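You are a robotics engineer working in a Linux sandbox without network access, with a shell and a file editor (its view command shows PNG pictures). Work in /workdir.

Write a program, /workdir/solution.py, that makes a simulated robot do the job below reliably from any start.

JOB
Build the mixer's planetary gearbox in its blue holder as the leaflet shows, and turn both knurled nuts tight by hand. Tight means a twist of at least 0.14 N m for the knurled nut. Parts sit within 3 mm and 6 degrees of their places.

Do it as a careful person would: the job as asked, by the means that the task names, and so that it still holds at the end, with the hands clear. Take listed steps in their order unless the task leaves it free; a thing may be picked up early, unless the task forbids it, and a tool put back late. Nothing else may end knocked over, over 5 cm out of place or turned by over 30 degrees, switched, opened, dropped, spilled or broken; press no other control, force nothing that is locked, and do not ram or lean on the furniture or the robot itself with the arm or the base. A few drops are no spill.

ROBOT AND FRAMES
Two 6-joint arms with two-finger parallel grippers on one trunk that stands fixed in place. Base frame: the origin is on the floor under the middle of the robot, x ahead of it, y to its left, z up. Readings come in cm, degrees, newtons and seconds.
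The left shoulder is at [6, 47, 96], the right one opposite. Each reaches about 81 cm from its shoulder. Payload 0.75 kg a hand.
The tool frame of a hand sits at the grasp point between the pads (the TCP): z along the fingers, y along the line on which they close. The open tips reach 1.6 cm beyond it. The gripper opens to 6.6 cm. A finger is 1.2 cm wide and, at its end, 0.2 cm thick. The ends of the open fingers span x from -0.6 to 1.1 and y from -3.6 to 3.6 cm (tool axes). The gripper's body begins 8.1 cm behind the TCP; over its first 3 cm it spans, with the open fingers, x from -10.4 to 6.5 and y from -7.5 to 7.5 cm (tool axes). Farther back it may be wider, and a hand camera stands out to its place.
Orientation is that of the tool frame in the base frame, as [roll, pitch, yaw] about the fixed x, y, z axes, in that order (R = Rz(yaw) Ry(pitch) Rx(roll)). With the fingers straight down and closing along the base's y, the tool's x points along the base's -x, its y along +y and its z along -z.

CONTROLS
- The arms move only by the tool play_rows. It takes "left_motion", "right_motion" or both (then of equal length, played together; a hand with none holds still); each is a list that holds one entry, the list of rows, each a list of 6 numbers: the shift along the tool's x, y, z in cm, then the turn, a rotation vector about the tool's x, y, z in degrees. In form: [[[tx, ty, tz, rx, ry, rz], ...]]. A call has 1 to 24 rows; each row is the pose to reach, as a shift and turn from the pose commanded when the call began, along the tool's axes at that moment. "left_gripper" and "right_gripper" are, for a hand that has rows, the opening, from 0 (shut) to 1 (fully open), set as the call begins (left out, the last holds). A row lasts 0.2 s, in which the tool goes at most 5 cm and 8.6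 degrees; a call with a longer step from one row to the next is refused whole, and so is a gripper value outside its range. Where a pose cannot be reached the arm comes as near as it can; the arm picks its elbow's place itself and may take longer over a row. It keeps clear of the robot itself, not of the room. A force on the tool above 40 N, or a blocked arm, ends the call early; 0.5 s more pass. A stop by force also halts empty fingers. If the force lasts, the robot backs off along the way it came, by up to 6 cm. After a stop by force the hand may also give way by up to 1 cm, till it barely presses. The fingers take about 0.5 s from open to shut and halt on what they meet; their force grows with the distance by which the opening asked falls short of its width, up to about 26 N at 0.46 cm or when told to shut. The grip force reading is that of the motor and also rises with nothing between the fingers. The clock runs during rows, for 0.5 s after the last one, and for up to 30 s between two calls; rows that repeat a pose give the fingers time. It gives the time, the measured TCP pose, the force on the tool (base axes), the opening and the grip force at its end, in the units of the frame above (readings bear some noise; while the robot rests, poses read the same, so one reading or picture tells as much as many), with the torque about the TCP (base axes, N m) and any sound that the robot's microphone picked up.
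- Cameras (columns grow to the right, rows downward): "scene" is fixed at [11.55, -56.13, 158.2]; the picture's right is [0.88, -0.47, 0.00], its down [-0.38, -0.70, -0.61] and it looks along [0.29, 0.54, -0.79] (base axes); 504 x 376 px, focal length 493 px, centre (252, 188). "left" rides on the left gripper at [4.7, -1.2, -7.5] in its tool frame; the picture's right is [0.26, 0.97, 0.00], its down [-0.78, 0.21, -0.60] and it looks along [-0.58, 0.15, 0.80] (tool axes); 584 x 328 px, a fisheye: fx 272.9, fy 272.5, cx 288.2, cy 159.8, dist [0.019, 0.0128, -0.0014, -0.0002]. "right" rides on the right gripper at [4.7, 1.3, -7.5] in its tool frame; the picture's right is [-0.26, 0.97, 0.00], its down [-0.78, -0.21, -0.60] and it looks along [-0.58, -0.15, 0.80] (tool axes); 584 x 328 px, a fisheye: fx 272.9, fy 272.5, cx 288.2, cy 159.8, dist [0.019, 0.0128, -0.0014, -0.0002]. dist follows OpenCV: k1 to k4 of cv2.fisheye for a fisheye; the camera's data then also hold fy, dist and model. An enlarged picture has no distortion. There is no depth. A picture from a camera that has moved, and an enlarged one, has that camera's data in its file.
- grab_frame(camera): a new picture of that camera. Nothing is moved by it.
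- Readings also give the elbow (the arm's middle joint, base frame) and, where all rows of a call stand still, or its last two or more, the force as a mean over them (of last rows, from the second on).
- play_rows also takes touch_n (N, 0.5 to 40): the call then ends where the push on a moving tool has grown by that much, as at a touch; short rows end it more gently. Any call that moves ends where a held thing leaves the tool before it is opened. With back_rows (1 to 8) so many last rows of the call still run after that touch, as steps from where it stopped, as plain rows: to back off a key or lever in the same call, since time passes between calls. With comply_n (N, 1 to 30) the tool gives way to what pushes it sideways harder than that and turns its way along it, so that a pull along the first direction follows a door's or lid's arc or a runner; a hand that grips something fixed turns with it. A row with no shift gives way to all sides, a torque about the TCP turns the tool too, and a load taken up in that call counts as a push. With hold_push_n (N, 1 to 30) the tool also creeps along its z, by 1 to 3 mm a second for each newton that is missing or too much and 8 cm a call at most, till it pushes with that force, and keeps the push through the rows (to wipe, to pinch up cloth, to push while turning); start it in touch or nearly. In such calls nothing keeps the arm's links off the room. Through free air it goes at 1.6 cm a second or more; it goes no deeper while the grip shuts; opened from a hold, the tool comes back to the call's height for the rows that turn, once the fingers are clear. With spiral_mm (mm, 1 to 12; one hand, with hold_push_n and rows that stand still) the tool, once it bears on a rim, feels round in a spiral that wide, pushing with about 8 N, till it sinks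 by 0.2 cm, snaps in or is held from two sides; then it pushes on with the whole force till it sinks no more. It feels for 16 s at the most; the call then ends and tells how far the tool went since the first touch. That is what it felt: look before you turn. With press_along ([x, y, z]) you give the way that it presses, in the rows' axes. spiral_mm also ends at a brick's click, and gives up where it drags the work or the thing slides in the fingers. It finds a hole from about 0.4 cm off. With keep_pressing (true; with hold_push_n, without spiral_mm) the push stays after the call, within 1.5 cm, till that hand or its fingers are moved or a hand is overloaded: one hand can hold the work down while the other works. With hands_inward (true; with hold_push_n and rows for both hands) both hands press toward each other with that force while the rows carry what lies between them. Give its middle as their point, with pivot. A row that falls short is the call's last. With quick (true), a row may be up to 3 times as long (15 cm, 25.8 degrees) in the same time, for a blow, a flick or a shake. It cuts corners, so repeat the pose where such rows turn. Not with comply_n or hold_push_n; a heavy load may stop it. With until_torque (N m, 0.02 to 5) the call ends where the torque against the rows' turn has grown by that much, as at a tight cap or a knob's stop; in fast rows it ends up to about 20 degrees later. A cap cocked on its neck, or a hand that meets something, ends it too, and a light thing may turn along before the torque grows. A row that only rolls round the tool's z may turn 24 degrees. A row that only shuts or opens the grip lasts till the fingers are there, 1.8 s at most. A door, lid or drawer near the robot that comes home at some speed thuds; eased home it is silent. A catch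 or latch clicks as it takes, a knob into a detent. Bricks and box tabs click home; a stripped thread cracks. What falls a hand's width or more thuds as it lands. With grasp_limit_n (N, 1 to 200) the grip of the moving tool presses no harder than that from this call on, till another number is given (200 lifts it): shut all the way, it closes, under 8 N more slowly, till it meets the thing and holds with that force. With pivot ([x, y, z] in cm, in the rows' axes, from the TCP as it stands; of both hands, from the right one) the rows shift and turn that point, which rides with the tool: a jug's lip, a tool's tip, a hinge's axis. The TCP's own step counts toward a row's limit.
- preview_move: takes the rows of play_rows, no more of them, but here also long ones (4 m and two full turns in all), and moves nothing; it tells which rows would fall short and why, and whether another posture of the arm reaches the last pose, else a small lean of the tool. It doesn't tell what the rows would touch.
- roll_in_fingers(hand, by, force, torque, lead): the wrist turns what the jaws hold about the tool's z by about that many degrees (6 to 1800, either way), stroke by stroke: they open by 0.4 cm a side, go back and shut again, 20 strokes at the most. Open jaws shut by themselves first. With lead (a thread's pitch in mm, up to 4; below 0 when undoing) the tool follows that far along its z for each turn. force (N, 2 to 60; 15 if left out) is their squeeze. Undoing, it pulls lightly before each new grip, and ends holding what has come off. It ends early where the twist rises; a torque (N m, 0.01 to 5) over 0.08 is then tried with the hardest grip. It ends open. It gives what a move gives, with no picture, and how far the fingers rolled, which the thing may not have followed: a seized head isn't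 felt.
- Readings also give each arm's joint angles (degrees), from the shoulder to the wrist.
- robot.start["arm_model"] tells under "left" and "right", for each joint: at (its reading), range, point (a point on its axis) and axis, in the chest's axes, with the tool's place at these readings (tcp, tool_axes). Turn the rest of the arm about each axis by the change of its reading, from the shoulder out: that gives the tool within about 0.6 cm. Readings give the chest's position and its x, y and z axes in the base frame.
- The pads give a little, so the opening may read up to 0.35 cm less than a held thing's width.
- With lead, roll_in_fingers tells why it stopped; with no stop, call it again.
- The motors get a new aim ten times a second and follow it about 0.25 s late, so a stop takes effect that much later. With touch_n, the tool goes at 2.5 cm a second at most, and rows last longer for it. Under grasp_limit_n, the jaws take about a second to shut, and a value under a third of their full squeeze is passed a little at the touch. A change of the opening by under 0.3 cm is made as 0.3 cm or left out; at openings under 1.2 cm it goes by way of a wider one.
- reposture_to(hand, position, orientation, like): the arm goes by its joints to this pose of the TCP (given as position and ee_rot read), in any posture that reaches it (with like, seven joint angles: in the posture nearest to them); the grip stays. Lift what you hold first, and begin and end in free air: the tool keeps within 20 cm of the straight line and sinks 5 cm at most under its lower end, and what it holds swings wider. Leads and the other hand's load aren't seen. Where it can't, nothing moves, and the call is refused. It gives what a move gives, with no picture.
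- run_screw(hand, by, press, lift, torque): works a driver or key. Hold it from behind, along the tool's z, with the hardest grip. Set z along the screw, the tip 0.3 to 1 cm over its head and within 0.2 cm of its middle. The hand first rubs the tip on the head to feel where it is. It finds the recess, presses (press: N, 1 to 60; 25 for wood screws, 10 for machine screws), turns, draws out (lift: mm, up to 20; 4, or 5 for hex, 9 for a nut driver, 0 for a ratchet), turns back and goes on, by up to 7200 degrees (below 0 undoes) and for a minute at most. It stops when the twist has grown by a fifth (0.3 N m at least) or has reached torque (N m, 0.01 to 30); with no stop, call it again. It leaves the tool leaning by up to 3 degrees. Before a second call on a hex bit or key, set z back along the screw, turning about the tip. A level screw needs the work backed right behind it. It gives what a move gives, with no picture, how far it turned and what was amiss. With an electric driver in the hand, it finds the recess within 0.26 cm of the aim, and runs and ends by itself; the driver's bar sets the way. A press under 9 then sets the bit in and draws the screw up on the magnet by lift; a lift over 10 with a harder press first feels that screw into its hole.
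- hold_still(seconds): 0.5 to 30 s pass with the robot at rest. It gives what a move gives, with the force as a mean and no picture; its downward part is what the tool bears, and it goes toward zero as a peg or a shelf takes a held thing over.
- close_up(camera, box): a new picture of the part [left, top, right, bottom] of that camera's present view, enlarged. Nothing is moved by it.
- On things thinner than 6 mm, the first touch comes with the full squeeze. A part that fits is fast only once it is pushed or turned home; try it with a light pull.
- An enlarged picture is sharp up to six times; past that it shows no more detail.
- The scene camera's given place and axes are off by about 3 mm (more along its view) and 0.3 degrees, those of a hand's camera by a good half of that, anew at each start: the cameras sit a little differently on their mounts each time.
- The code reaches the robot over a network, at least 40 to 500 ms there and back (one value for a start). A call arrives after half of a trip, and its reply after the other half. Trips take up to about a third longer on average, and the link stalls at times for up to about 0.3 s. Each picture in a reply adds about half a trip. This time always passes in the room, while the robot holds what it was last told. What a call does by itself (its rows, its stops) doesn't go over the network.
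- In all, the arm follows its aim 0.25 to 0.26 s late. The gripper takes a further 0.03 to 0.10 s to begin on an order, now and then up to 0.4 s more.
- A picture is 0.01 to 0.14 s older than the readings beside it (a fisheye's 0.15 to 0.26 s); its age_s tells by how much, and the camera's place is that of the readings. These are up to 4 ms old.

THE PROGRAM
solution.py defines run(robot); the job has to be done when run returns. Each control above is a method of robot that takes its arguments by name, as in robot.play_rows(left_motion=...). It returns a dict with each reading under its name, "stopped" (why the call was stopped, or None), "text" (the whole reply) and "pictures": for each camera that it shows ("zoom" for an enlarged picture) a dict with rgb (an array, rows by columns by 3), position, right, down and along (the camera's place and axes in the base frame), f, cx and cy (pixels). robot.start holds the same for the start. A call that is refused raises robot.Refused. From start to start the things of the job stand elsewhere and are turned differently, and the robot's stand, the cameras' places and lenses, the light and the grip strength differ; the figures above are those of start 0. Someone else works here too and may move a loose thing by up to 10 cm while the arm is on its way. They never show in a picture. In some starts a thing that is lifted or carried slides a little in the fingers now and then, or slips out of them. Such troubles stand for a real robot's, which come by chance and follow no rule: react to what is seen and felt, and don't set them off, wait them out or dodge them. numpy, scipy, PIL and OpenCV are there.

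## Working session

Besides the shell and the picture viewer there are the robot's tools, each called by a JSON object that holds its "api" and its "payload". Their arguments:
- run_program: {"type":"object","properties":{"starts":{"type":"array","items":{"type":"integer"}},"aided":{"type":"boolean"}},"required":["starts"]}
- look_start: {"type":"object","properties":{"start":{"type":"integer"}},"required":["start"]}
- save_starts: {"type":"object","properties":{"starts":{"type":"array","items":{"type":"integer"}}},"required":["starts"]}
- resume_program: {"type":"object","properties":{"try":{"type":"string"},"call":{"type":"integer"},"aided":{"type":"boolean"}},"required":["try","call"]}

Start 0 reads:
time_s: 0.0
left_position: [33.43, 11.18, 99.53]
left_ee_rot: [179.2, -0.6, 179.8]
left_wrist_force: [-0.9, -0.4, 0.6]
left_wrist_torque: [0.0, -0.02, 0.04]
left_opening: 6.6
left_finger_force: 0.2
left_joint angles: [52.6, 19.4, 0.0, 75.9, 0.0, 85.6, 52.3]
left_elbow: [15.49, 34.6, 122.29]
right_position: [31.72, -15.49, 104.96]
right_ee_rot: [-179.4, -0.5, -179.7]
right_wrist_force: [0.1, -0.3, 0.8]
right_wrist_torque: [-0.03, 0.03, 0.02]
right_opening: 6.6
right_finger_force: 0.1
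right_joint angles: [50.8, 9.8, 0.0, 79.5, 0.1, 91.6, 50.5]
right_elbow: [12.88, -38.49, 124.51]
chest position: [-0.01, 0.02, 96.01]
chest axes: [[1.0, 0.0, 0.0], [0.0, 1.0, 0.0], [0.0, 0.0, 1.0]]
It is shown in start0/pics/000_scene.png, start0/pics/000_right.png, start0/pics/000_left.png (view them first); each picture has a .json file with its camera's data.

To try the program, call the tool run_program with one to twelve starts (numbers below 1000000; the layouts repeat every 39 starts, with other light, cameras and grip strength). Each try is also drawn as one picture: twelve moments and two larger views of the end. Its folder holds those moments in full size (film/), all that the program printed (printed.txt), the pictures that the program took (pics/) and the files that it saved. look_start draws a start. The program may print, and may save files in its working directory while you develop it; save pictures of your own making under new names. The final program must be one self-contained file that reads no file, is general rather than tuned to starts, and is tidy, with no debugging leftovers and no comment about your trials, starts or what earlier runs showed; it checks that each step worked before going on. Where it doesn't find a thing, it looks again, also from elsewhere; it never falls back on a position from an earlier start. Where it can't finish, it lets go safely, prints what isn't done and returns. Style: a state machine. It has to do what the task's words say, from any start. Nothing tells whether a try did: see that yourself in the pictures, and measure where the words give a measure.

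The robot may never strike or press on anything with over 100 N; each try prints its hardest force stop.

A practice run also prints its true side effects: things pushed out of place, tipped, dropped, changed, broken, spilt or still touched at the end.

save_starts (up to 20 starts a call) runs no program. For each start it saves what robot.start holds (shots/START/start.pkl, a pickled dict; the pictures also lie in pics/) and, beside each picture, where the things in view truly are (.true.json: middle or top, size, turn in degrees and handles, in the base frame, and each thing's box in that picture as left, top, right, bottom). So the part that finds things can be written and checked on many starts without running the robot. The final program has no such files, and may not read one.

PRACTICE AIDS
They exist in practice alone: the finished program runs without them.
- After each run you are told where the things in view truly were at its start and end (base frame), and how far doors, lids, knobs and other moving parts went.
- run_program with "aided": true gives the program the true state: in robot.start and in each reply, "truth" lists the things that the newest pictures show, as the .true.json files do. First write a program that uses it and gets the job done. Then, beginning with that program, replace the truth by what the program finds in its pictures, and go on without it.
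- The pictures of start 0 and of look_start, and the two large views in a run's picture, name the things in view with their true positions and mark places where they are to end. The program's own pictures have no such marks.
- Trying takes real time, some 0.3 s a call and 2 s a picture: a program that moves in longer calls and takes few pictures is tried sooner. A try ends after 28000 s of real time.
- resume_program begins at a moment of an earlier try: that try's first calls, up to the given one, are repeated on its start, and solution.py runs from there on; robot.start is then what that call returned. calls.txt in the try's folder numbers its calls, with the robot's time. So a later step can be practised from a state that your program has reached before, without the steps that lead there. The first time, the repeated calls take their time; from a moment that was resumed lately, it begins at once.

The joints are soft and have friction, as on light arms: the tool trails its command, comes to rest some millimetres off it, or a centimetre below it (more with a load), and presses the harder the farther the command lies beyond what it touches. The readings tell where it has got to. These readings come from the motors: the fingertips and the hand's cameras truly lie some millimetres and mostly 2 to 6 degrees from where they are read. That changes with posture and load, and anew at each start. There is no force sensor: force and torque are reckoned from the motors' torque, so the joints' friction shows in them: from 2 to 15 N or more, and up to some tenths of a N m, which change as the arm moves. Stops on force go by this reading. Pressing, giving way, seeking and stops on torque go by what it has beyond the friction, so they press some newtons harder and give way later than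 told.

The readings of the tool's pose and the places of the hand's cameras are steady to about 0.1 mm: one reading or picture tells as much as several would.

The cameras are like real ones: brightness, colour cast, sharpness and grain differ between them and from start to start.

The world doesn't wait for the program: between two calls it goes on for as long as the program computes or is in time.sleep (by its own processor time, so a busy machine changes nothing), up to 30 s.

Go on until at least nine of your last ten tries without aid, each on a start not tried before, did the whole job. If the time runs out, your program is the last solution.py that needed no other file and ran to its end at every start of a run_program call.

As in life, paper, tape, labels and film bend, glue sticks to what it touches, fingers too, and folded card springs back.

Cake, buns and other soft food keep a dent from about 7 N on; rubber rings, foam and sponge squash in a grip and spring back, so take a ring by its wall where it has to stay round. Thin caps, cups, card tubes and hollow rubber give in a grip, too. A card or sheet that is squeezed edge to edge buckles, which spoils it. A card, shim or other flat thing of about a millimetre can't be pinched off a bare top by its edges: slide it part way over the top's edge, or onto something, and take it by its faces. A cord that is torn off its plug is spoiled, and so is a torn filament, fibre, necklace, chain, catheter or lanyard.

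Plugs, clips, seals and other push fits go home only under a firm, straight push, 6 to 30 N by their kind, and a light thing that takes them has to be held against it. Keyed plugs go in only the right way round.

```bash
cd /workdir; ls -laR . | head -50; nproc; free -g; python3 -V; pip list 2>/dev/null | head -50
```

```text
.:
total 16
drwxr-xr-x  4 agent agent 4096 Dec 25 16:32 .
drwxr-xr-x 22 root  root  4096 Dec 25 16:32 ..
drwxr-xr-x  2 agent agent 4096 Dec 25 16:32 pics
drwxr-xr-x  3 agent agent 4096 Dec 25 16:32 start0

./pics:
total 8
drwxr-xr-x 2 agent agent 4096 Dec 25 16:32 .
drwxr-xr-x 4 agent agent 4096 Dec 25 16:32 ..

./start0:
total 12
drwxr-xr-x 3 agent agent 4096 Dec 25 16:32 .
drwxr-xr-x 4 agent agent 4096 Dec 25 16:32 ..
drwxr-xr-x 2 agent agent 4096 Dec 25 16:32 pics

./start0/pics:
total 968
drwxr-xr-x 2 agent agent   4096 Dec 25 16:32 .
drwxr-xr-x 3 agent agent   4096 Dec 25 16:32 ..
-rw-r--r-- 1 agent agent    269 Jan  1  1970 000_left.json
-rw-r--r-- 1 agent agent 302259 Jan  1  1970 000_left.png
-rw-r--r-- 1 agent agent    274 Jan  1  1970 000_right.json
-rw-r--r-- 1 agent agent 323315 Jan  1  1970 000_right.png
-rw-r--r-- 1 agent agent    196 Jan  1  1970 000_scene.json
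-rw-r--r-- 1 agent agent 342746 Jan  1  1970 000_scene.png
2
               total        used        free      shared  buff/cache   available
Mem:               3           0           3           0           0           3
Swap:              0           0           0
Python 3.13.15
```

View /workdir/start0/pics/000_scene.png

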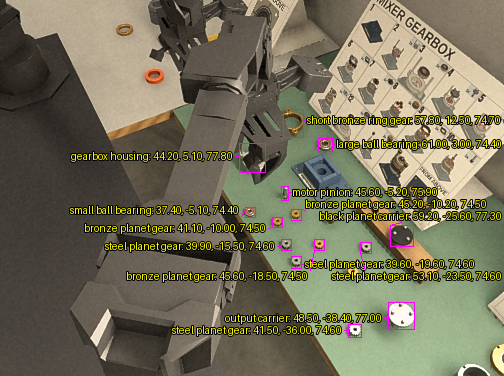

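View /workdir/start0/pics/000_right.png

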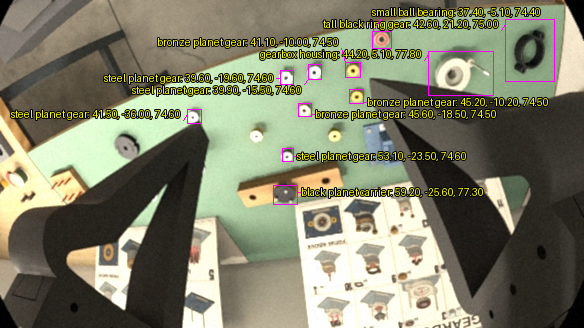

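View /workdir/start0/pics/000_left.png

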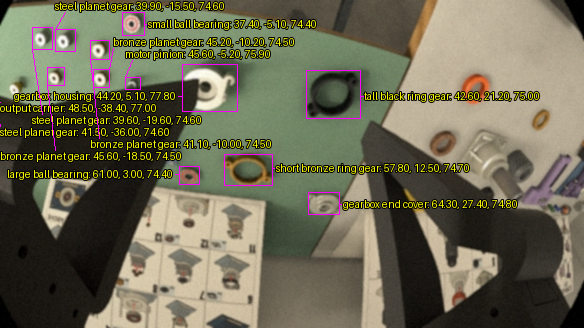

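{"api": "save_starts", "payload": {"starts": [0,1,2,3,4,5,6,7,8,9,10,11,12,13,14,15,16,17,18,19]}}

```text
shots/0: start.pkl, pics/000_scene.true.json, pics/000_right.true.json, pics/000_left.true.json
shots/1: start.pkl, pics/000_scene.true.json, pics/000_right.true.json, pics/000_left.true.json
shots/2: start.pkl, pics/000_scene.true.json, pics/000_right.true.json, pics/000_left.true.json
shots/3: start.pkl, pics/000_scene.true.json, pics/000_right.true.json, pics/000_left.true.json
shots/4: start.pkl, pics/000_scene.true.json, pics/000_right.true.json, pics/000_left.true.json
shots/5: start.pkl, pics/000_scene.true.json, pics/000_right.true.json, pics/000_left.true.json
shots/6: start.pkl, pics/000_scene.true.json, pics/000_right.true.json, pics/000_left.true.json
shots/7: start.pkl, pics/000_scene.true.json, pics/000_right.true.json, pics/000_left.true.json
shots/8: start.pkl, pics/000_scene.true.json, pics/000_right.true.json, pics/000_left.true.json
shots/9: start.pkl, pics/000_scene.true.json, pics/000_right.true.json, pics/000_left.true.json
shots/10: start.pkl, pics/000_scene.true.json, pics/000_right.true.json, pics/000_left.true.json
shots/11: start.pkl, pics/000_scene.true.json, pics/000_right.true.json, pics/000_left.true.json
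shots/12: start.pkl, pics/000_scene.true.json, pics/000_right.true.json, pics/000_left.true.json
shots/13: start.pkl, pics/000_scene.true.json, pics/000_right.true.json, pics/000_left.true.json
shots/14: start.pkl, pics/000_scene.true.json, pics/000_right.true.json, pics/000_left.true.json
shots/15: start.pkl, pics/000_scene.true.json, pics/000_right.true.json, pics/000_left.true.json
shots/16: start.pkl, pics/000_scene.true.json, pics/000_right.true.json, pics/000_left.true.json
shots/17: start.pkl, pics/000_scene.true.json, pics/000_right.true.json, pics/000_left.true.json
shots/18: start.pkl, pics/000_scene.true.json, pics/000_right.true.json, pics/000_left.true.json
shots/19: start.pkl, pics/000_scene.true.json, pics/000_right.true.json, pics/000_left.true.json
```

```bash
cd /workdir; ls -R shots/0; for c in scene right left; do echo; echo $c; cat shots/0/pics/000_$c.true.json; done; python3 -c "
import pickle
s=pickle.load(open('shots/0/start.pkl','rb'))
for k,v in s.items():
    if k=='pictures':
        for c,p in v.items(): print(c,{a:(b if a!='rgb' else b.shape) for a,b in p.items()})
    else: print(k,repr(v))
"
```

```text
shots/0:
pics
start.pkl

shots/0/pics:
000_left.json
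000_left.png
000_left.true.json
000_right.json
000_right.png
000_right.true.json
000_scene.json
000_scene.png
000_scene.true.json

scene
{"time_s": 0.0, "things": [{"name": "gearbox housing", "centre": [44.2, 5.1, 77.8], "size": [8.1, 5.6, 7.5], "yaw": -60.0, "tilt": 0, "foot_top_z": [74.0, 81.5], "box": [239, 143, 265, 172]}, {"name": "large ball bearing", "centre": [61.0, 3.0, 74.4], "size": [3.2, 3.2, 0.9], "yaw": 16.0, "tilt": 0, "foot_top_z": [74.0, 74.9], "box": [318, 138, 332, 151]}, {"name": "output carrier", "centre": [48.5, -38.4, 77.0], "size": [4.3, 4.3, 6.0], "yaw": 148.0, "tilt": 0, "foot_top_z": [74.0, 80.0], "box": [388, 302, 414, 329]}, {"name": "black planet carrier", "centre": [59.2, -25.6, 77.3], "size": [4.3, 4.3, 2.6], "yaw": -87.0, "tilt": 0, "foot_top_z": [76.0, 78.6], "box": [390, 225, 413, 246]}, {"name": "motor pinion", "centre": [45.6, -5.2, 75.9], "size": [1.1, 1.1, 3.8], "yaw": -52.0, "tilt": 0, "foot_top_z": [74.0, 77.8], "box": [281, 186, 288, 200]}, {"name": "steel planet gear", "centre": [39.9, -15.5, 74.6], "size": [1.7, 1.7, 1.2], "yaw": 39.0, "tilt": 0, "foot_top_z": [74.0, 75.2], "box": [281, 239, 291, 250]}, {"name": "steel planet gear", "centre": [39.6, -19.6, 74.6], "size": [1.7, 1.7, 1.2], "yaw": -122.0, "tilt": 0, "foot_top_z": [74.0, 75.2], "box": [291, 256, 301, 268]}, {"name": "steel planet gear", "centre": [53.1, -23.5, 74.6], "size": [1.7, 1.7, 1.2], "yaw": -108.0, "tilt": 0, "foot_top_z": [74.0, 75.2], "box": [360, 242, 371, 253]}, {"name": "steel planet gear", "centre": [41.5, -36.0, 74.6], "size": [1.7, 1.7, 1.2], "yaw": 80.0, "tilt": 0, "foot_top_z": [74.0, 75.2], "box": [348, 324, 361, 337]}, {"name": "bronze planet gear", "centre": [45.2, -10.2, 74.5], "size": [1.7, 1.7, 0.9], "yaw": -110.0, "tilt": 0, "foot_top_z": [74.0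, 74.9], "box": [291, 209, 301, 220]}, {"name": "bronze planet gear", "centre": [41.1, -10.0, 74.5], "size": [1.7, 1.7, 0.9], "yaw": -37.0, "tilt": 0, "foot_top_z": [74.0, 74.9], "box": [272, 217, 282, 227]}, {"name": "bronze planet gear", "centre": [45.6, -18.5, 74.5], "size": [1.7, 1.7, 0.9], "yaw": -70.0, "tilt": 0, "foot_top_z": [74.0, 74.9], "box": [314, 239, 324, 250]}, {"name": "tall black ring gear", "centre": [42.6, 21.2, 75.0], "size": [8.1, 5.6, 2.0], "yaw": 146.0, "tilt": 0, "foot_top_z": [74.0, 76.0]}, {"name": "short bronze ring gear", "centre": [57.8, 12.5, 74.7], "size": [8.1, 5.6, 1.4], "yaw": -108.0, "tilt": 0, "foot_top_z": [74.0, 75.4], "box": [283, 109, 303, 137]}, {"name": "gearbox end cover", "centre": [64.3, 27.4, 74.8], "size": [8.1, 5.6, 1.6], "yaw": 60.0, "tilt": 0, "foot_top_z": [74.0, 75.6]}, {"name": "small ball bearing", "centre": [37.4, -5.1, 74.4], "size": [2.2, 2.2, 0.7], "yaw": -64.0, "tilt": 0, "foot_top_z": [74.0, 74.7], "box": [245, 207, 255, 217]}]}
right
{"time_s": 0.0, "things": [{"name": "gearbox housing", "centre": [44.2, 5.1, 77.8], "size": [8.1, 5.6, 7.5], "yaw": -60.0, "tilt": 0, "foot_top_z": [74.0, 81.5], "box": [428, 51, 493, 95]}, {"name": "large ball bearing", "centre": [61.0, 3.0, 74.4], "size": [3.2, 3.2, 0.9], "yaw": 16.0, "tilt": 0, "foot_top_z": [74.0, 74.9]}, {"name": "output carrier", "centre": [48.5, -38.4, 77.0], "size": [4.3, 4.3, 6.0], "yaw": 148.0, "tilt": 0, "foot_top_z": [74.0, 80.0]}, {"name": "black planet carrier", "centre": [59.2, -25.6, 77.3], "size": [4.3, 4.3, 2.6], "yaw": -87.0, "tilt": 0, "foot_top_z": [76.0, 78.6], "box": [273, 185, 297, 204]}, {"name": "motor pinion", "centre": [45.6, -5.2, 75.9], "size": [1.1, 1.1, 3.8], "yaw": -52.0, "tilt": 0, "foot_top_z": [74.0, 77.8]}, {"name": "steel planet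 gear", "centre": [39.9, -15.5, 74.6], "size": [1.7, 1.7, 1.2], "yaw": 39.0, "tilt": 0, "foot_top_z": [74.0, 75.2], "box": [308, 64, 321, 79]}, {"name": "steel planet gear", "centre": [39.6, -19.6, 74.6], "size": [1.7, 1.7, 1.2], "yaw": -122.0, "tilt": 0, "foot_top_z": [74.0, 75.2], "box": [280, 70, 293, 84]}, {"name": "steel planet gear", "centre": [53.1, -23.5, 74.6], "size": [1.7, 1.7, 1.2], "yaw": -108.0, "tilt": 0, "foot_top_z": [74.0, 75.2], "box": [282, 148, 293, 161]}, {"name": "steel planet gear", "centre": [41.5, -36.0, 74.6], "size": [1.7, 1.7, 1.2], "yaw": 80.0, "tilt": 0, "foot_top_z": [74.0, 75.2], "box": [187, 109, 201, 123]}, {"name": "bronze planet gear", "centre": [45.2, -10.2, 74.5], "size": [1.7, 1.7, 0.9], "yaw": -110.0, "tilt": 0, "foot_top_z": [74.0, 74.9], "box": [349, 89, 363, 103]}, {"name": "bronze planet gear", "centre": [41.1, -10.0, 74.5], "size": [1.7, 1.7, 0.9], "yaw": -37.0, "tilt": 0, "foot_top_z": [74.0, 74.9], "box": [345, 62, 360, 77]}, {"name": "bronze planet gear", "centre": [45.6, -18.5, 74.5], "size": [1.7, 1.7, 0.9], "yaw": -70.0, "tilt": 0, "foot_top_z": [74.0, 74.9], "box": [298, 103, 311, 116]}, {"name": "tall black ring gear", "centre": [42.6, 21.2, 75.0], "size": [8.1, 5.6, 2.0], "yaw": 146.0, "tilt": 0, "foot_top_z": [74.0, 76.0], "box": [505, 19, 554, 81]}, {"name": "short bronze ring gear", "centre": [57.8, 12.5, 74.7], "size": [8.1, 5.6, 1.4], "yaw": -108.0, "tilt": 0, "foot_top_z": [74.0, 75.4]}, {"name": "gearbox end cover", "centre": [64.3, 27.4, 74.8], "size": [8.1, 5.6, 1.6], "yaw": 60.0, "tilt": 0, "foot_top_z": [74.0, 75.6]}, {"name": "small ball bearing", "centre": [37.4, -5.1, 74.4], "size": [2.2, 2.2, 0.7], "yaw": -64.0, "tilt": 0, "foot_top_z": [74.0, 74.7], "box": [372, 31, 391, 48]}]}
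left
{"time_s": 0.0, "things": [{"name": "gearbox housing", "centre": [44.2, 5.1, 77.8], "size": [8.1, 5.6, 7.5], "yaw": -60.0, "tilt": 0, "foot_top_z": [74.0, 81.5], "box": [182, 64, 237, 111]}, {"name": "large ball bearing", "centre": [61.0, 3.0, 74.4], "size": [3.2, 3.2, 0.9], "yaw": 16.0, "tilt": 0, "foot_top_z": [74.0, 74.9], "box": [179, 166, 199, 184]}, {"name": "output carrier", "centre": [48.5, -38.4, 77.0], "size": [4.3, 4.3, 6.0], "yaw": 148.0, "tilt": 0, "foot_top_z": [74.0, 80.0], "box": [-31, 83, -16, 101]}, {"name": "black planet carrier", "centre": [59.2, -25.6, 77.3], "size": [4.3, 4.3, 2.6], "yaw": -87.0, "tilt": 0, "foot_top_z": [76.0, 78.6]}, {"name": "motor pinion", "centre": [45.6, -5.2, 75.9], "size": [1.1, 1.1, 3.8], "yaw": -52.0, "tilt": 0, "foot_top_z": [74.0, 77.8], "box": [125, 77, 140, 89]}, {"name": "steel planet gear", "centre": [39.9, -15.5, 74.6], "size": [1.7, 1.7, 1.2], "yaw": 39.0, "tilt": 0, "foot_top_z": [74.0, 75.2], "box": [55, 29, 75, 51]}, {"name": "steel planet gear", "centre": [39.6, -19.6, 74.6], "size": [1.7, 1.7, 1.2], "yaw": -122.0, "tilt": 0, "foot_top_z": [74.0, 75.2], "box": [32, 27, 52, 49]}, {"name": "steel planet gear", "centre": [53.1, -23.5, 74.6], "size": [1.7, 1.7, 1.2], "yaw": -108.0, "tilt": 0, "foot_top_z": [74.0, 75.2]}, {"name": "steel planet gear", "centre": [41.5, -36.0, 74.6], "size": [1.7, 1.7, 1.2], "yaw": 80.0, "tilt": 0, "foot_top_z": [74.0, 75.2], "box": [-24, 43, -16, 58]}, {"name": "bronze planet gear", "centre": [45.2, -10.2, 74.5], "size": [1.7, 1.7, 0.9], "yaw": -110.0, "tilt": 0, "foot_top_z": [74.0, 74.9], "box": [93, 69, 109, 87]}, {"name": "bronze planet gear", "centre": [41.1, -10.0, 74.5], "size": [1.7, 1.7, 0.9], "yaw": -37.0, "tilt": 0, "foot_top_z": [74.0, 74.9], "box": [90, 40, 109, 59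]}, {"name": "bronze planet gear", "centre": [45.6, -18.5, 74.5], "size": [1.7, 1.7, 0.9], "yaw": -70.0, "tilt": 0, "foot_top_z": [74.0, 74.9], "box": [47, 67, 64, 85]}, {"name": "tall black ring gear", "centre": [42.6, 21.2, 75.0], "size": [8.1, 5.6, 2.0], "yaw": 146.0, "tilt": 0, "foot_top_z": [74.0, 76.0], "box": [306, 70, 360, 118]}, {"name": "short bronze ring gear", "centre": [57.8, 12.5, 74.7], "size": [8.1, 5.6, 1.4], "yaw": -108.0, "tilt": 0, "foot_top_z": [74.0, 75.4], "box": [224, 154, 272, 185]}, {"name": "gearbox end cover", "centre": [64.3, 27.4, 74.8], "size": [8.1, 5.6, 1.6], "yaw": 60.0, "tilt": 0, "foot_top_z": [74.0, 75.6], "box": [308, 192, 339, 214]}, {"name": "small ball bearing", "centre": [37.4, -5.1, 74.4], "size": [2.2, 2.2, 0.7], "yaw": -64.0, "tilt": 0, "foot_top_z": [74.0, 74.7], "box": [122, 12, 144, 35]}]}stopped None
text 'time_s: 0.0\nleft_position: [33.43, 11.18, 99.53]\nleft_ee_rot: [179.2, -0.6, 179.8]\nleft_wrist_force: [-0.9, -0.4, 0.6]\nleft_wrist_torque: [0.0, -0.02, 0.04]\nleft_opening: 6.6\nleft_finger_force: 0.2\nleft_joint angles: [52.6, 19.4, 0.0, 75.9, 0.0, 85.6, 52.3]\nleft_elbow: [15.49, 34.6, 122.29]\nright_position: [31.72, -15.49, 104.96]\nright_ee_rot: [-179.4, -0.5, -179.7]\nright_wrist_force: [0.1, -0.3, 0.8]\nright_wrist_torque: [-0.03, 0.03, 0.02]\nright_opening: 6.6\nright_finger_force: 0.1\nright_joint angles: [50.8, 9.8, 0.0, 79.5, 0.1, 91.6, 50.5]\nright_elbow: [12.88, -38.49, 124.51]\nchest position: [-0.01, 0.02, 96.01]\nchest axes: [[1.0, 0.0, 0.0], [0.0, 1.0, 0.0], [0.0, 0.0, 1.0]]'
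time_s 0.0
left_position [33.43, 11.18, 99.53]
left_ee_rot [179.2, -0.6, 179.8]
left_wrist_force [-0.9, -0.4, 0.6]
left_wrist_torque [0.0, -0.02, 0.04]
left_opening 6.6
left_finger_force 0.2
left_joint angles [52.6, 19.4, 0.0, 75.9, 0.0, 85.6, 52.3]
left_elbow [15.49, 34.6, 122.29]
right_position [31.72, -15.49, 104.96]
right_ee_rot [-179.4, -0.5, -179.7]
right_wrist_force [0.1, -0.3, 0.8]
right_wrist_torque [-0.03, 0.03, 0.02]
right_opening 6.6
right_finger_force 0.1
right_joint angles [50.8, 9.8, 0.0, 79.5, 0.1, 91.6, 50.5]
right_elbow [12.88, -38.49, 124.51]
chest position [-0.01, 0.02, 96.01]
chest axes [[1.0, 0.0, 0.0], [0.0, 1.0, 0.0], [0.0, 0.0, 1.0]]
scene {'position': array([ 11.55, -56.13, 158.2 ]), 'right': array([ 0.8813, -0.4726,  0.    ]), 'down': array([-0.3755, -0.7002, -0.6072]), 'along': array([ 0.2869,  0.5351, -0.7946]), 'f': 493.1, 'cx': 252.0, 'cy': 188.0, 'age_s': 0.111, 'rgb': (376, 504, 3)}
right {'position': array([ 27.15, -14.14, 112.68]), 'right': array([ 0.253 ,  0.9674, -0.0117]), 'down': array([ 0.7818, -0.1973,  0.5915]), 'along': array([ 0.5698, -0.1589, -0.8063]), 'f': 272.9, 'cx': 288.2, 'cy': 159.8, 'fy': 272.5, 'dist': array([ 0.019 ,  0.0128, -0.0014, -0.0002]), 'model': 'fisheye', 'age_s': 0.222, 'rgb': (328, 584, 3)}
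left {'position': array([ 28.8 ,   9.81, 107.07]), 'right': array([-0.2513,  0.9678,  0.0158]), 'down': array([0.7826, 0.1935, 0.5917]), 'along': array([ 0.5696,  0.1611, -0.806 ]), 'f': 272.9, 'cx': 288.2, 'cy': 159.8, 'fy': 272.5, 'dist': array([ 0.019 ,  0.0128, -0.0014, -0.0002]), 'model': 'fisheye', 'age_s': 0.194, 'rgb': (328, 584, 3)}
arm_model {'left': {'at': [52.55, 19.45, 0.0, 75.9, 0.02, 85.62, 52.3], 'range': [[-175.0, 175.0], [-104.0, 70.0], [0.0, 0.0], [2.0, 178.0], [-175.0, 175.0], [-105.0, 126.0], [-175.0, 175.0]], 'point': [[6.0, 47.0, -4.8], [6.0, 47.0, 0.0], [6.0, 47.0, 0.0], [15.49, 34.61, 26.31], [27.59, 18.8, 24.44], [33.65, 10.9, 23.51], [33.54, 11.04, 13.04]], 'axis': [[0.0, 0.0, -1.0], [0.7939, 0.608, 0.0], [0.0, 0.0, 0.0], [0.7939, 0.608, 0.0], [-0.6054, 0.7905, 0.0932], [0.7939, 0.6081, -0.0003], [0.0106, -0.0133, 0.9999]], 'slides': [False, False, False, False, False, False, False], 'tcp': [33.44, 11.16, 3.54], 'tool_axes': [[-0.9999, 0.0036, 0.0098], [0.0037, 0.9999, 0.0133], [-0.0098, 0.0133, -0.9999]]}, 'right': {'at': [50.76, 9.81, 0.0, 79.45, 0.06, 91.55, 50.46], 'range': [[-175.0, 175.0], [-104.0, 70.0], [0.0, 0.0], [2.0, 178.0], [-175.0, 175.0], [-105.0, 126.0], [-175.0, 175.0]], 'point': [[6.0, -47.0, -4.81], [6.0, -47.0, 0.0], [6.0, -47.0, 0.0], [12.95, -38.5, 28.55], [25.59, -23.01, 28.8], [31.92, -15.26, 28.93], [31.82, -15.37, 18.46]], 'axis': [[0.0, 0.0, 1.0], [-0.7745, 0.6325, 0.0], [0.0, 0.0, 0.0], [-0.7745, 0.6325, 0.0], [0.6325, 0.7745, 0.0129], [-0.7745, 0.6325, 0.0011], [-0.0098, -0.0103, -0.9999]], 'slides': [False, False, False, False, False, False, False], 'tcp': [31.73, -15.47, 8.96], 'tool_axes': [[-0.9999, -0.0044, 0.0091], [-0.0045, 0.9999, -0.0103], [-0.009, -0.0103, -0.9999]]}}
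```

{"api": "look_start", "payload": {"start": 1}}

```text
time_s: 0.0
left_position: [33.4, 11.24, 103.66]
left_ee_rot: [179.3, -0.6, 179.8]
left_wrist_force: [0.8, 0.0, 0.0]
left_wrist_torque: [0.01, -0.03, -0.03]
left_opening: 6.61
left_finger_force: 0.1
left_joint angles: [52.5, 19.0, 0.0, 68.8, 0.1, 93.2, 52.2]
left_elbow: [15.41, 34.79, 122.4]
right_position: [35.57, -21.85, 107.08]
right_ee_rot: [-179.5, -0.7, -179.9]
right_wrist_force: [-0.1, -0.8, 0.2]
right_wrist_torque: [-0.02, 0.02, -0.01]
right_opening: 6.61
right_finger_force: 0.1
right_joint angles: [40.3, 6.2, 0.0, 80.2, 0.1, 94.5, 40.2]
right_elbow: [13.0, -41.11, 125.19]
chest position: [-0.0, -0.0, 96.01]
chest axes: [[1.0, 0.0, 0.0], [0.0, 1.0, 0.0], [0.0, 0.0, 1.0]]
pictures: runs/002_start1/pics/000_scene.png, runs/002_start1/pics/000_right.png, runs/002_start1/pics/000_left.png
```

```bash
cd /workdir; mkdir -p v; python3 -c "
from PIL import Image
import numpy as np
for c,n in (('scene',6),):
    ims=[Image.open(f'shots/{i}/pics/000_{c}.png') for i in range(n)]
    W,H=ims[0].size
    o=Image.new('RGB',(W*3,H*2))
    for i,m in enumerate(ims): o.paste(m,((i%3)*W,(i//3)*H))
    o.save('v/a.png')
Image.open('shots/0/pics/000_scene.png').resize((1512,1128),Image.LANCZOS).save('v/b.png')
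"
```

```text
(no output)
```

View /workdir/v/a.png

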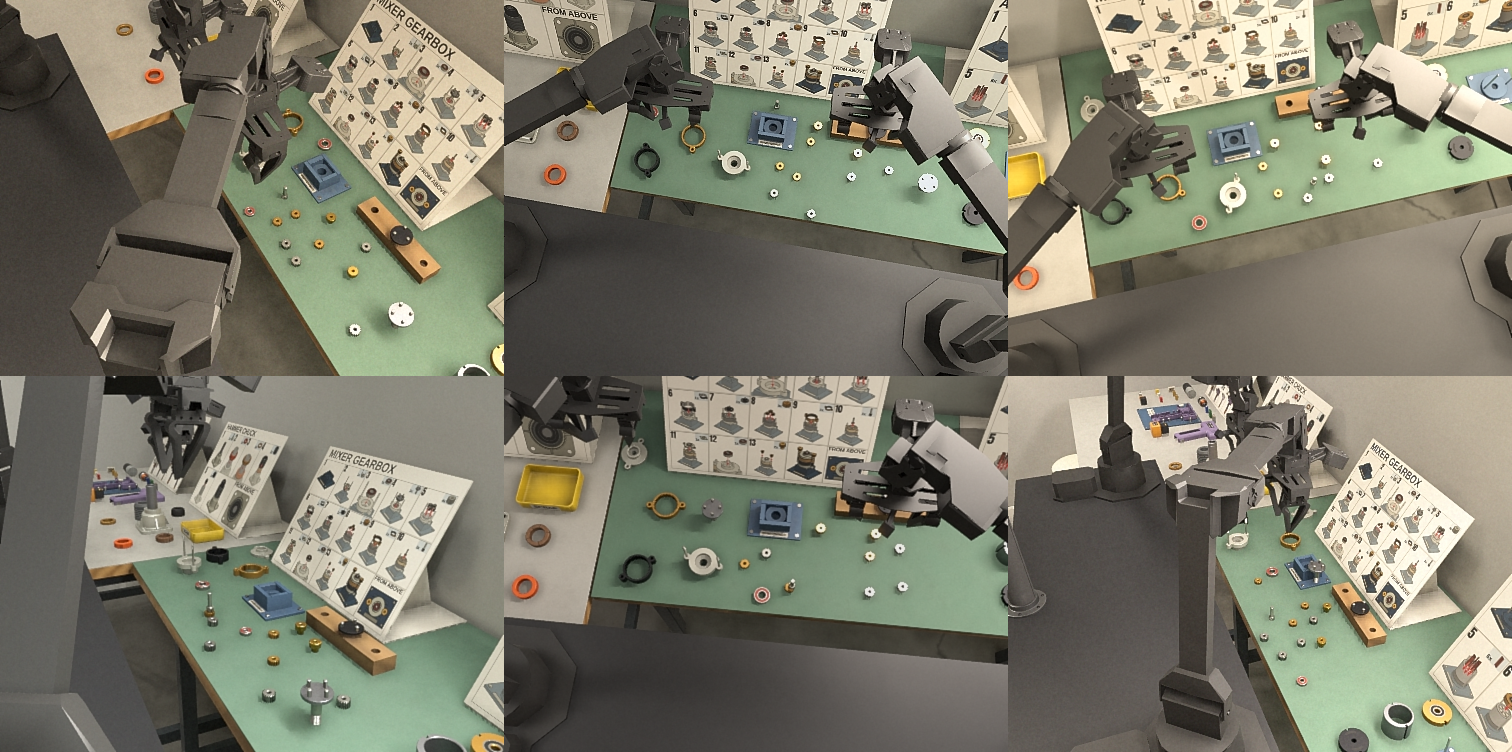

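View /workdir/v/b.png

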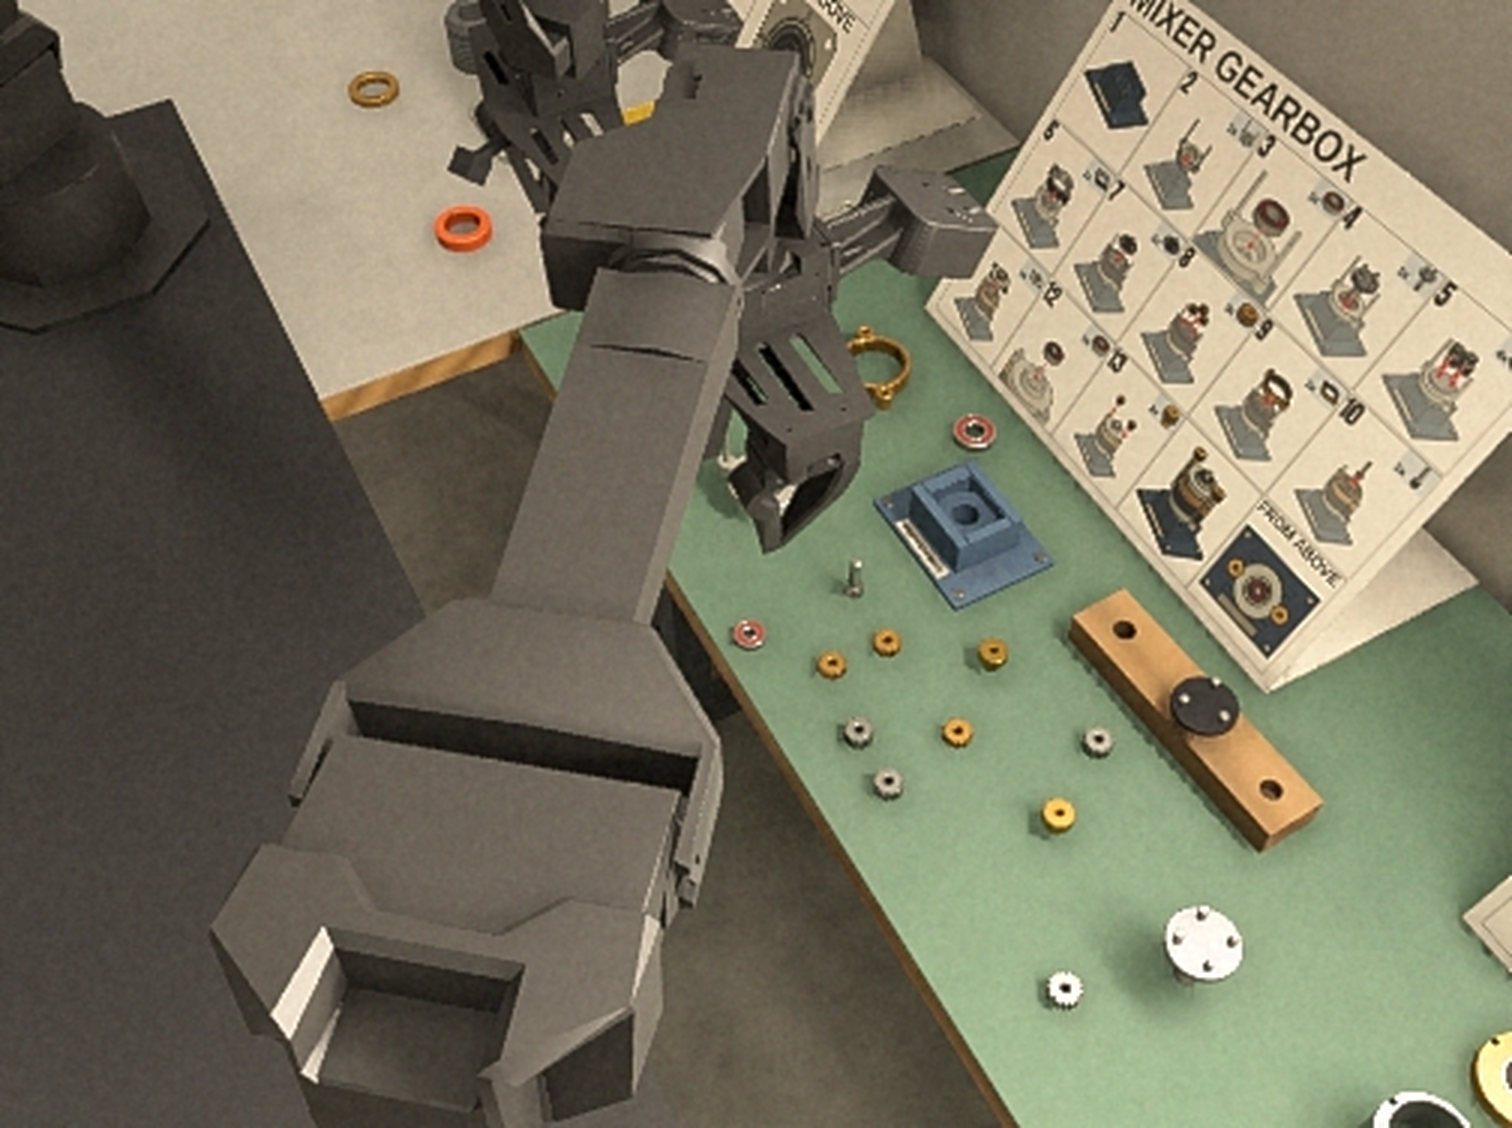

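```bash
cd /workdir; cat > solution.py <<'E'
import numpy as np
from PIL import Image
def run(robot):
    print([m for m in dir(robot) if not m.startswith('_')])
    def cu(n,box,cam='scene'):
        r=robot.close_up(camera=cam,box=box)
        p=r['pictures']['zoom']
        print(n,{k:(v if k!='rgb' else v.shape) for k,v in p.items()}, r.get('time_s'))
        Image.fromarray(p['rgb']).save(f'z_{n}.png')
        return r
    r=cu('leaf',[300,0,504,235])
    print(r['text'])
    i=0
    for y in (0,55,110,165):
        for x in (310,375,420):
            cu(f'l{i}',[x,y,x+84,y+63]); i+=1
    cu('holder',[280,145,364,208])
    cu('gears',[240,185,340,275])
    cu('carr',[345,190,445,285])
    cu('out',[340,285,424,348])
    cu('ring',[265,100,349,163])
    print(robot.start.get('truth'))
E
```

```text
(no output)
```

{"api": "run_program", "payload": {"starts": [0], "aided": true}}

```text
start 0: the program ran to its end; ended at 5 s after 18 calls; force stops 0; side effects: none; picture: runs/003_start0/film.png
truly, at the start (base frame, cm): gearbox housing middle [44.2, 5.1, 77.8], turned -60.0 degrees; large ball bearing middle [61.0, 3.0, 74.4], turned 16.0 degrees; output carrier middle [48.5, -38.4, 77.0], turned 148.0 degrees; black planet carrier middle [59.2, -25.6, 77.3], turned -87.0 degrees; motor pinion middle [45.6, -5.2, 75.9], turned -52.0 degrees; steel planet gear middle [39.9, -15.5, 74.6], turned 39.0 degrees; steel planet gear middle [39.6, -19.6, 74.6], turned -122.0 degrees; steel planet gear middle [53.1, -23.5, 74.6], turned -108.0 degrees; steel planet gear middle [41.5, -36.0, 74.6], turned 80.0 degrees; bronze planet gear middle [45.2, -10.2, 74.5], turned -110.0 degrees; bronze planet gear middle [41.1, -10.0, 74.5], turned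 -37.0 degrees; bronze planet gear middle [45.6, -18.5, 74.5], turned -70.0 degrees; tall black ring gear middle [42.6, 21.2, 75.0], turned 146.0 degrees; short bronze ring gear middle [57.8, 12.5, 74.7], turned -108.0 degrees; gearbox end cover middle [64.3, 27.4, 74.8], turned 60.0 degrees; small ball bearing middle [37.4, -5.1, 74.4], turned -64.0 degrees
truly, at the end (base frame, cm): gearbox housing middle [44.2, 5.1, 77.8], turned -60.0 degrees; large ball bearing middle [61.0, 3.0, 74.4], turned 16.0 degrees; output carrier middle [48.5, -38.4, 77.0], turned 148.0 degrees; black planet carrier middle [59.2, -25.6, 77.3], turned -87.0 degrees; motor pinion middle [45.6, -5.2, 75.9], turned -52.0 degrees; steel planet gear middle [39.9, -15.5, 74.6], turned 39.0 degrees; steel planet gear middle [39.6, -19.6, 74.6], turned -122.0 degrees; steel planet gear middle [53.1, -23.5, 74.6], turned -108.0 degrees; steel planet gear middle [41.5, -36.0, 74.6], turned 80.0 degrees; bronze planet gear middle [45.2, -10.2, 74.5], turned -110.0 degrees; bronze planet gear middle [41.1, -10.0, 74.5], turned -37.0 degrees; bronze planet gear middle [45.6, -18.5, 74.5], turned -70.0 degrees; tall black ring gear middle [42.6, 21.2, 75.0], turned 146.0 degrees; short bronze ring gear middle [57.8, 12.5, 74.7], turned -108.0 degrees; gearbox end cover middle [64.3, 27.4, 74.8], turned 60.0 degrees; small ball bearing middle [37.4, -5.1, 74.4], turned -64.0 degrees
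{'position': array([ 11.55, -56.13, 158.2 ]), 'right': array([ 0.8813, -0.4726,  0.    ]), 'down': array([-0.3755, -0.7002, -0.6072]), 'along': array([ 0.2869,  0.5351, -0.7946]), 'f': 2942.8, 'cx': -76.3, 'cy': 525.2, 'age_s': 0.105, 'rgb': (376, 504, 3)} None
[{'name': 'gearbox housing', 'centre': [44.2, 5.1, 77.8], 'size': [8.1, 5.6, 7.5], 'yaw': -60.0, 'tilt': 0, 'foot_top_z': [74.0, 81.5]}, {'name': 'large ball bearing', 'centre': [61.0, 3.0, 74.4], 'size': [3.2, 3.2, 0.9], 'yaw': 16.0, 'tilt': 0, 'foot_top_z': [74.0, 74.9]}, {'name': 'output carrier', 'centre': [48.5, -38.4, 77.0], 'size': [4.3, 4.3, 6.0], 'yaw': 148.0, 'tilt': 0, 'foot_top_z': [74.0, 80.0]}, {'name': 'black planet carrier', 'centre': [59.2, -25.6, 77.3], 'size': [4.3, 4.3, 2.6], 'yaw': -87.0, 'tilt': 0, 'foot_top_z': [76.0, 78.6]}, {'name': 'motor pinion', 'centre': [45.6, -5.2, 75.9], 'size': [1.1, 1.1, 3.8], 'yaw': -52.0, 'tilt': 0, 'foot_top_z': [74.0, 77.8]}, {'name': 'steel planet gear', 'centre': [39.9, -15.5, 74.6], 'size': [1.7, 1.7, 1.2], 'yaw': 39.0, 'tilt': 0, 'foot_top_z': [74.0, 75.2]}, {'name': 'steel planet gear', 'centre': [39.6, -19.6, 74.6], 'size': [1.7, 1.7, 1.2], 'yaw': -122.0, 'tilt': 0, 'foot_top_z': [74.0, 75.2]}, {'name': 'steel planet gear', 'centre': [53.1, -23.5, 74.6], 'size': [1.7, 1.7, 1.2], 'yaw': -108.0, 'tilt': 0, 'foot_top_z': [74.0, 75.2]}, {'name': 'steel planet gear', 'centre': [41.5, -36.0, 74.6], 'size': [1.7, 1.7, 1.2], 'yaw': 80.0, 'tilt': 0, 'foot_top_z': [74.0, 75.2]}, {'name': 'bronze planet gear', 'centre': [45.2, -10.2, 74.5], 'size': [1.7, 1.7, 0.9], 'yaw': -110.0, 'tilt': 0, 'foot_top_z': [74.0, 74.9]}, {'name': 'bronze planet gear', 'centre': [41.1, -10.0, 74.5], 'size': [1.7, 1.7, 0.9], 'yaw': -37.0, 'tilt': 0, 'foot_top_z': [74.0, 74.9]}, {'name':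 'bronze planet gear', 'centre': [45.6, -18.5, 74.5], 'size': [1.7, 1.7, 0.9], 'yaw': -70.0, 'tilt': 0, 'foot_top_z': [74.0, 74.9]}, {'name': 'tall black ring gear', 'centre': [42.6, 21.2, 75.0], 'size': [8.1, 5.6, 2.0], 'yaw': 146.0, 'tilt': 0, 'foot_top_z': [74.0, 76.0]}, {'name': 'short bronze ring gear', 'centre': [57.8, 12.5, 74.7], 'size': [8.1, 5.6, 1.4], 'yaw': -108.0, 'tilt': 0, 'foot_top_z': [74.0, 75.4]}, {'name': 'gearbox end cover', 'centre': [64.3, 27.4, 74.8], 'size': [8.1, 5.6, 1.6], 'yaw': 60.0, 'tilt': 0, 'foot_top_z': [74.0, 75.6]}, {'name': 'small ball bearing', 'centre': [37.4, -5.1, 74.4], 'size': [2.2, 2.2, 0.7], 'yaw': -64.0, 'tilt': 0, 'foot_top_z': [74.0, 74.7]}]
```

```bash
cd /workdir; ls -R runs/003_start0; cut -c1-300 runs/003_start0/printed.txt | head -30; cat runs/003_start0/calls.txt
```

```text
runs/003_start0:
calls.txt
film
film.png
pics
printed.txt
solution.py
z_carr.png
z_gears.png
z_holder.png
z_l0.png
z_l1.png
z_l10.png
z_l11.png
z_l2.png
z_l3.png
z_l4.png
z_l5.png
z_l6.png
z_l7.png
z_l8.png
z_l9.png
z_leaf.png
z_out.png
z_ring.png

runs/003_start0/film:
00_0s.png
01_0s.png
02_0s.png
03_5s.png
04_5s.png
05_5s.png
06_5s.png
07_5s.png
08_5s.png
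09_5s.png
10_5s.png
11_5s.png

runs/003_start0/pics:
000_left.json
000_left.png
000_right.json
000_right.png
000_scene.json
000_scene.png
001_zoom.json
001_zoom.png
002_zoom.json
002_zoom.png
003_zoom.json
003_zoom.png
004_zoom.json
004_zoom.png
005_zoom.json
005_zoom.png
006_zoom.json
006_zoom.png
007_zoom.json
007_zoom.png
008_zoom.json
008_zoom.png
009_zoom.json
009_zoom.png
010_zoom.json
010_zoom.png
011_zoom.json
011_zoom.png
012_zoom.json
012_zoom.png
013_zoom.json
013_zoom.png
014_zoom.json
014_zoom.png
015_zoom.json
015_zoom.png
016_zoom.json
016_zoom.png
017_zoom.json
017_zoom.png
018_zoom.json
018_zoom.png
['Refused', 'start']
leaf {'position': array([ 11.55, -56.13, 158.2 ]), 'right': array([ 0.8813, -0.4726,  0.    ]), 'down': array([-0.3755, -0.7002, -0.6072]), 'along': array([ 0.2869,  0.5351, -0.7946]), 'f': 788.9, 'cx': 100.8, 'cy': 300.8, 'age_s': 0.091, 'rgb': (376, 504, 3)} None
1.60 times; it has an f, cx and cy of its own
l0 {'position': array([ 11.55, -56.13, 158.2 ]), 'right': array([ 0.8813, -0.4726,  0.    ]), 'down': array([-0.3755, -0.7002, -0.6072]), 'along': array([ 0.2869,  0.5351, -0.7946]), 'f': 2942.8, 'cx': -344.8, 'cy': 1122.0, 'age_s': 0.094, 'rgb': (376, 504, 3)} None
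l1 {'position': array([ 11.55, -56.13, 158.2 ]), 'right': array([ 0.8813, -0.4726,  0.    ]), 'down': array([-0.3755, -0.7002, -0.6072]), 'along': array([ 0.2869,  0.5351, -0.7946]), 'f': 2942.8, 'cx': -732.8, 'cy': 1122.0, 'age_s': 0.091, 'rgb': (376, 504, 3)} None
l2 {'position': array([ 11.55, -56.13, 158.2 ]), 'right': array([ 0.8813, -0.4726,  0.    ]), 'down': array([-0.3755, -0.7002, -0.6072]), 'along': array([ 0.2869,  0.5351, -0.7946]), 'f': 2942.8, 'cx': -1000.0, 'cy': 1122.0, 'age_s': 0.111, 'rgb': (376, 504, 3)} None
l3 {'position': array([ 11.55, -56.13, 158.2 ]), 'right': array([ 0.8813, -0.4726,  0.    ]), 'down': array([-0.3755, -0.7002, -0.6072]), 'along': array([ 0.2869,  0.5351, -0.7946]), 'f': 2942.8, 'cx': -344.8, 'cy': 793.8, 'age_s': 0.097, 'rgb': (376, 504, 3)} None
l4 {'position': array([ 11.55, -56.13, 158.2 ]), 'right': array([ 0.8813, -0.4726,  0.    ]), 'down': array([-0.3755, -0.7002, -0.6072]), 'along': array([ 0.2869,  0.5351, -0.7946]), 'f': 2942.8, 'cx': -732.8, 'cy': 793.8, 'age_s': 0.11, 'rgb': (376, 504, 3)} None
l5 {'position': array([ 11.55, -56.13, 158.2 ]), 'right': array([ 0.8813, -0.4726,  0.    ]), 'down': array([-0.3755, -0.7002, -0.6072]), 'along': array([ 0.2869,  0.5351, -0.7946]), 'f': 2942.8, 'cx': -1000.0, 'cy': 793.8, 'age_s': 0.1, 'rgb': (376, 504, 3)} None
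l6 {'position': array([ 11.55, -56.13, 158.2 ]), 'right': array([ 0.8813, -0.4726,  0.    ]), 'down': array([-0.3755, -0.7002, -0.6072]), 'along': array([ 0.2869,  0.5351, -0.7946]), 'f': 2942.8, 'cx': -344.8, 'cy': 465.5, 'age_s': 0.12, 'rgb': (376, 504, 3)} None
l7 {'position': array([ 11.55, -56.13, 158.2 ]), 'right': array([ 0.8813, -0.4726,  0.    ]), 'down': array([-0.3755, -0.7002, -0.6072]), 'along': array([ 0.2869,  0.5351, -0.7946]), 'f': 2942.8, 'cx': -732.8, 'cy': 465.5, 'age_s': 0.11, 'rgb': (376, 504, 3)} None
l8 {'position': array([ 11.55, -56.13, 158.2 ]), 'right': array([ 0.8813, -0.4726,  0.    ]), 'down': array([-0.3755, -0.7002, -0.6072]), 'along': array([ 0.2869,  0.5351, -0.7946]), 'f': 2942.8, 'cx': -1000.0, 'cy': 465.5, 'age_s': 0.12, 'rgb': (376, 504, 3)} None
l9 {'position': array([ 11.55, -56.13, 158.2 ]), 'right': array([ 0.8813, -0.4726,  0.    ]), 'down': array([-0.3755, -0.7002, -0.6072]), 'along': array([ 0.2869,  0.5351, -0.7946]), 'f': 2942.8, 'cx': -344.8, 'cy': 137.3, 'age_s': 0.11, 'rgb': (376, 504, 3)} None
l10 {'position': array([ 11.55, -56.13, 158.2 ]), 'right': array([ 0.8813, -0.4726,  0.    ]), 'down': array([-0.3755, -0.7002, -0.6072]), 'along': array([ 0.2869,  0.5351, -0.7946]), 'f': 2942.8, 'cx': -732.8, 'cy': 137.3, 'age_s': 0.109, 'rgb': (376, 504, 3)} None
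l11 {'position': array([ 11.55, -56.13, 158.2 ]), 'right': array([ 0.8813, -0.4726,  0.    ]), 'down': array([-0.3755, -0.7002, -0.6072]), 'along': array([ 0.2869,  0.5351, -0.7946]), 'f': 2942.8, 'cx': -1000.0, 'cy': 137.3, 'age_s': 0.123, 'rgb': (376, 504, 3)} None
holder {'position': array([ 11.55, -56.13, 158.2 ]), 'right': array([ 0.8813, -0.4726,  0.    ]), 'down': array([-0.3755, -0.7002, -0.6072]), 'along': array([ 0.2869,  0.5351, -0.7946]), 'f': 2942.8, 'cx': -165.8, 'cy': 256.6, 'age_s': 0.099, 'rgb': (376, 504, 3)} None
gears {'position': array([ 11.55, -56.13, 158.2 ]), 'right': array([ 0.8813, -0.4726,  0.    ]), 'down': array([-0.3755, -0.7002, -0.6072]), 'along': array([ 0.2869,  0.5351, -0.7946]), 'f': 2060.0, 'cx': 93.2, 'cy': 12.5, 'age_s': 0.099, 'rgb': (376, 504, 3)} None
carr {'position': array([ 11.55, -56.13, 158.2 ]), 'right': array([ 0.8813, -0.4726,  0.    ]), 'down': array([-0.3755, -0.7002, -0.6072]), 'along': array([ 0.2869,  0.5351, -0.7946]), 'f': 1951.6, 'cx': -314.0, 'cy': -7.9, 'age_s': 0.109, 'rgb': (376, 504, 3)} None
out {'position': array([ 11.55, -56.13, 158.2 ]), 'right': array([ 0.8813, -0.4726,  0.    ]), 'down': array([-0.3755, -0.7002, -0.6072]), 'along': array([ 0.2869,  0.5351, -0.7946]), 'f': 2942.8, 'cx': -523.9, 'cy': -578.9, 'age_s': 0.095, 'rgb': (376, 504, 3)} None
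ring {'position': array([ 11.55, -56.13, 158.2 ]), 'right': array([ 0.8813, -0.4726,  0.    ]), 'down': array([-0.3755, -0.7002, -0.6072]), 'along': array([ 0.2869,  0.5351, -0.7946]), 'f': 2942.8, 'cx': -76.3, 'cy': 525.2, 'age_s': 0.105, 'rgb': (376, 504, 3)} None
[{'name': 'gearbox housing', 'centre': [44.2, 5.1, 77.8], 'size': [8.1, 5.6, 7.5], 'yaw': -60.0, 'tilt': 0, 'foot_top_z': [74.0, 81.5]}, {'name': 'large ball bearing', 'centre': [61.0, 3.0, 74.4], 'size': [3.2, 3.2, 0.9], 'yaw': 16.0, 'tilt': 0, 'foot_top_z': [74.0, 74.9]}, {'name': 'output carrier'
1 0.1 s close_up
2 0.3 s close_up
3 0.7 s close_up
4 1.0 s close_up
5 1.3 s close_up
6 1.6 s close_up
7 1.9 s close_up
8 2.2 s close_up
9 2.5 s close_up
10 2.8 s close_up
11 3.1 s close_up
12 3.4 s close_up
13 3.7 s close_up
14 4.0 s close_up
15 4.3 s close_up
16 4.6 s close_up
17 4.9 s close_up
18 5.2 s close_up
```

```bash
cd /workdir; cat > /tmp/mos.py <<'E'
import numpy as np, cv2, json
S=6
big=np.zeros((376*S,504*S,3),np.uint8)
for i in range(2,14):
    j=json.load(open(f'runs/003_start0/pics/{i:03d}_zoom.json')); im=cv2.imread(f'runs/003_start0/pics/{i:03d}_zoom.png')
    s=493.1*S/j['f']
    M=np.array([[s,0,252*S-s*j['cx']],[0,s,188*S-s*j['cy']]])
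    w=cv2.warpAffine(im,M,(504*S,376*S),flags=cv2.INTER_CUBIC)
    m=cv2.warpAffine(np.ones(im.shape[:2],np.uint8),M,(504*S,376*S),flags=cv2.INTER_NEAREST)
    m=cv2.erode(m,np.ones((5,5)))
    big[m>0]=w[m>0]
# leaflet corners in 3x picture
src=np.float32([[1108,2],[927,308],[1270,688],[1545,378]])*2
dst=np.float32([[0,100],[0,1100],[1500,1100],[1500,100]])
src=np.float32([[1115,-3],[927,308],[1270,688],[1560,340]])*2
H=cv2.getPerspectiveTransform(src,dst)
o=cv2.warpPerspective(big,H,(1560,1150),flags=cv2.INTER_CUBIC)
cv2.imwrite('v/a.png',o)
E
python3 /tmp/mos.py
```

```text
(no output)
```

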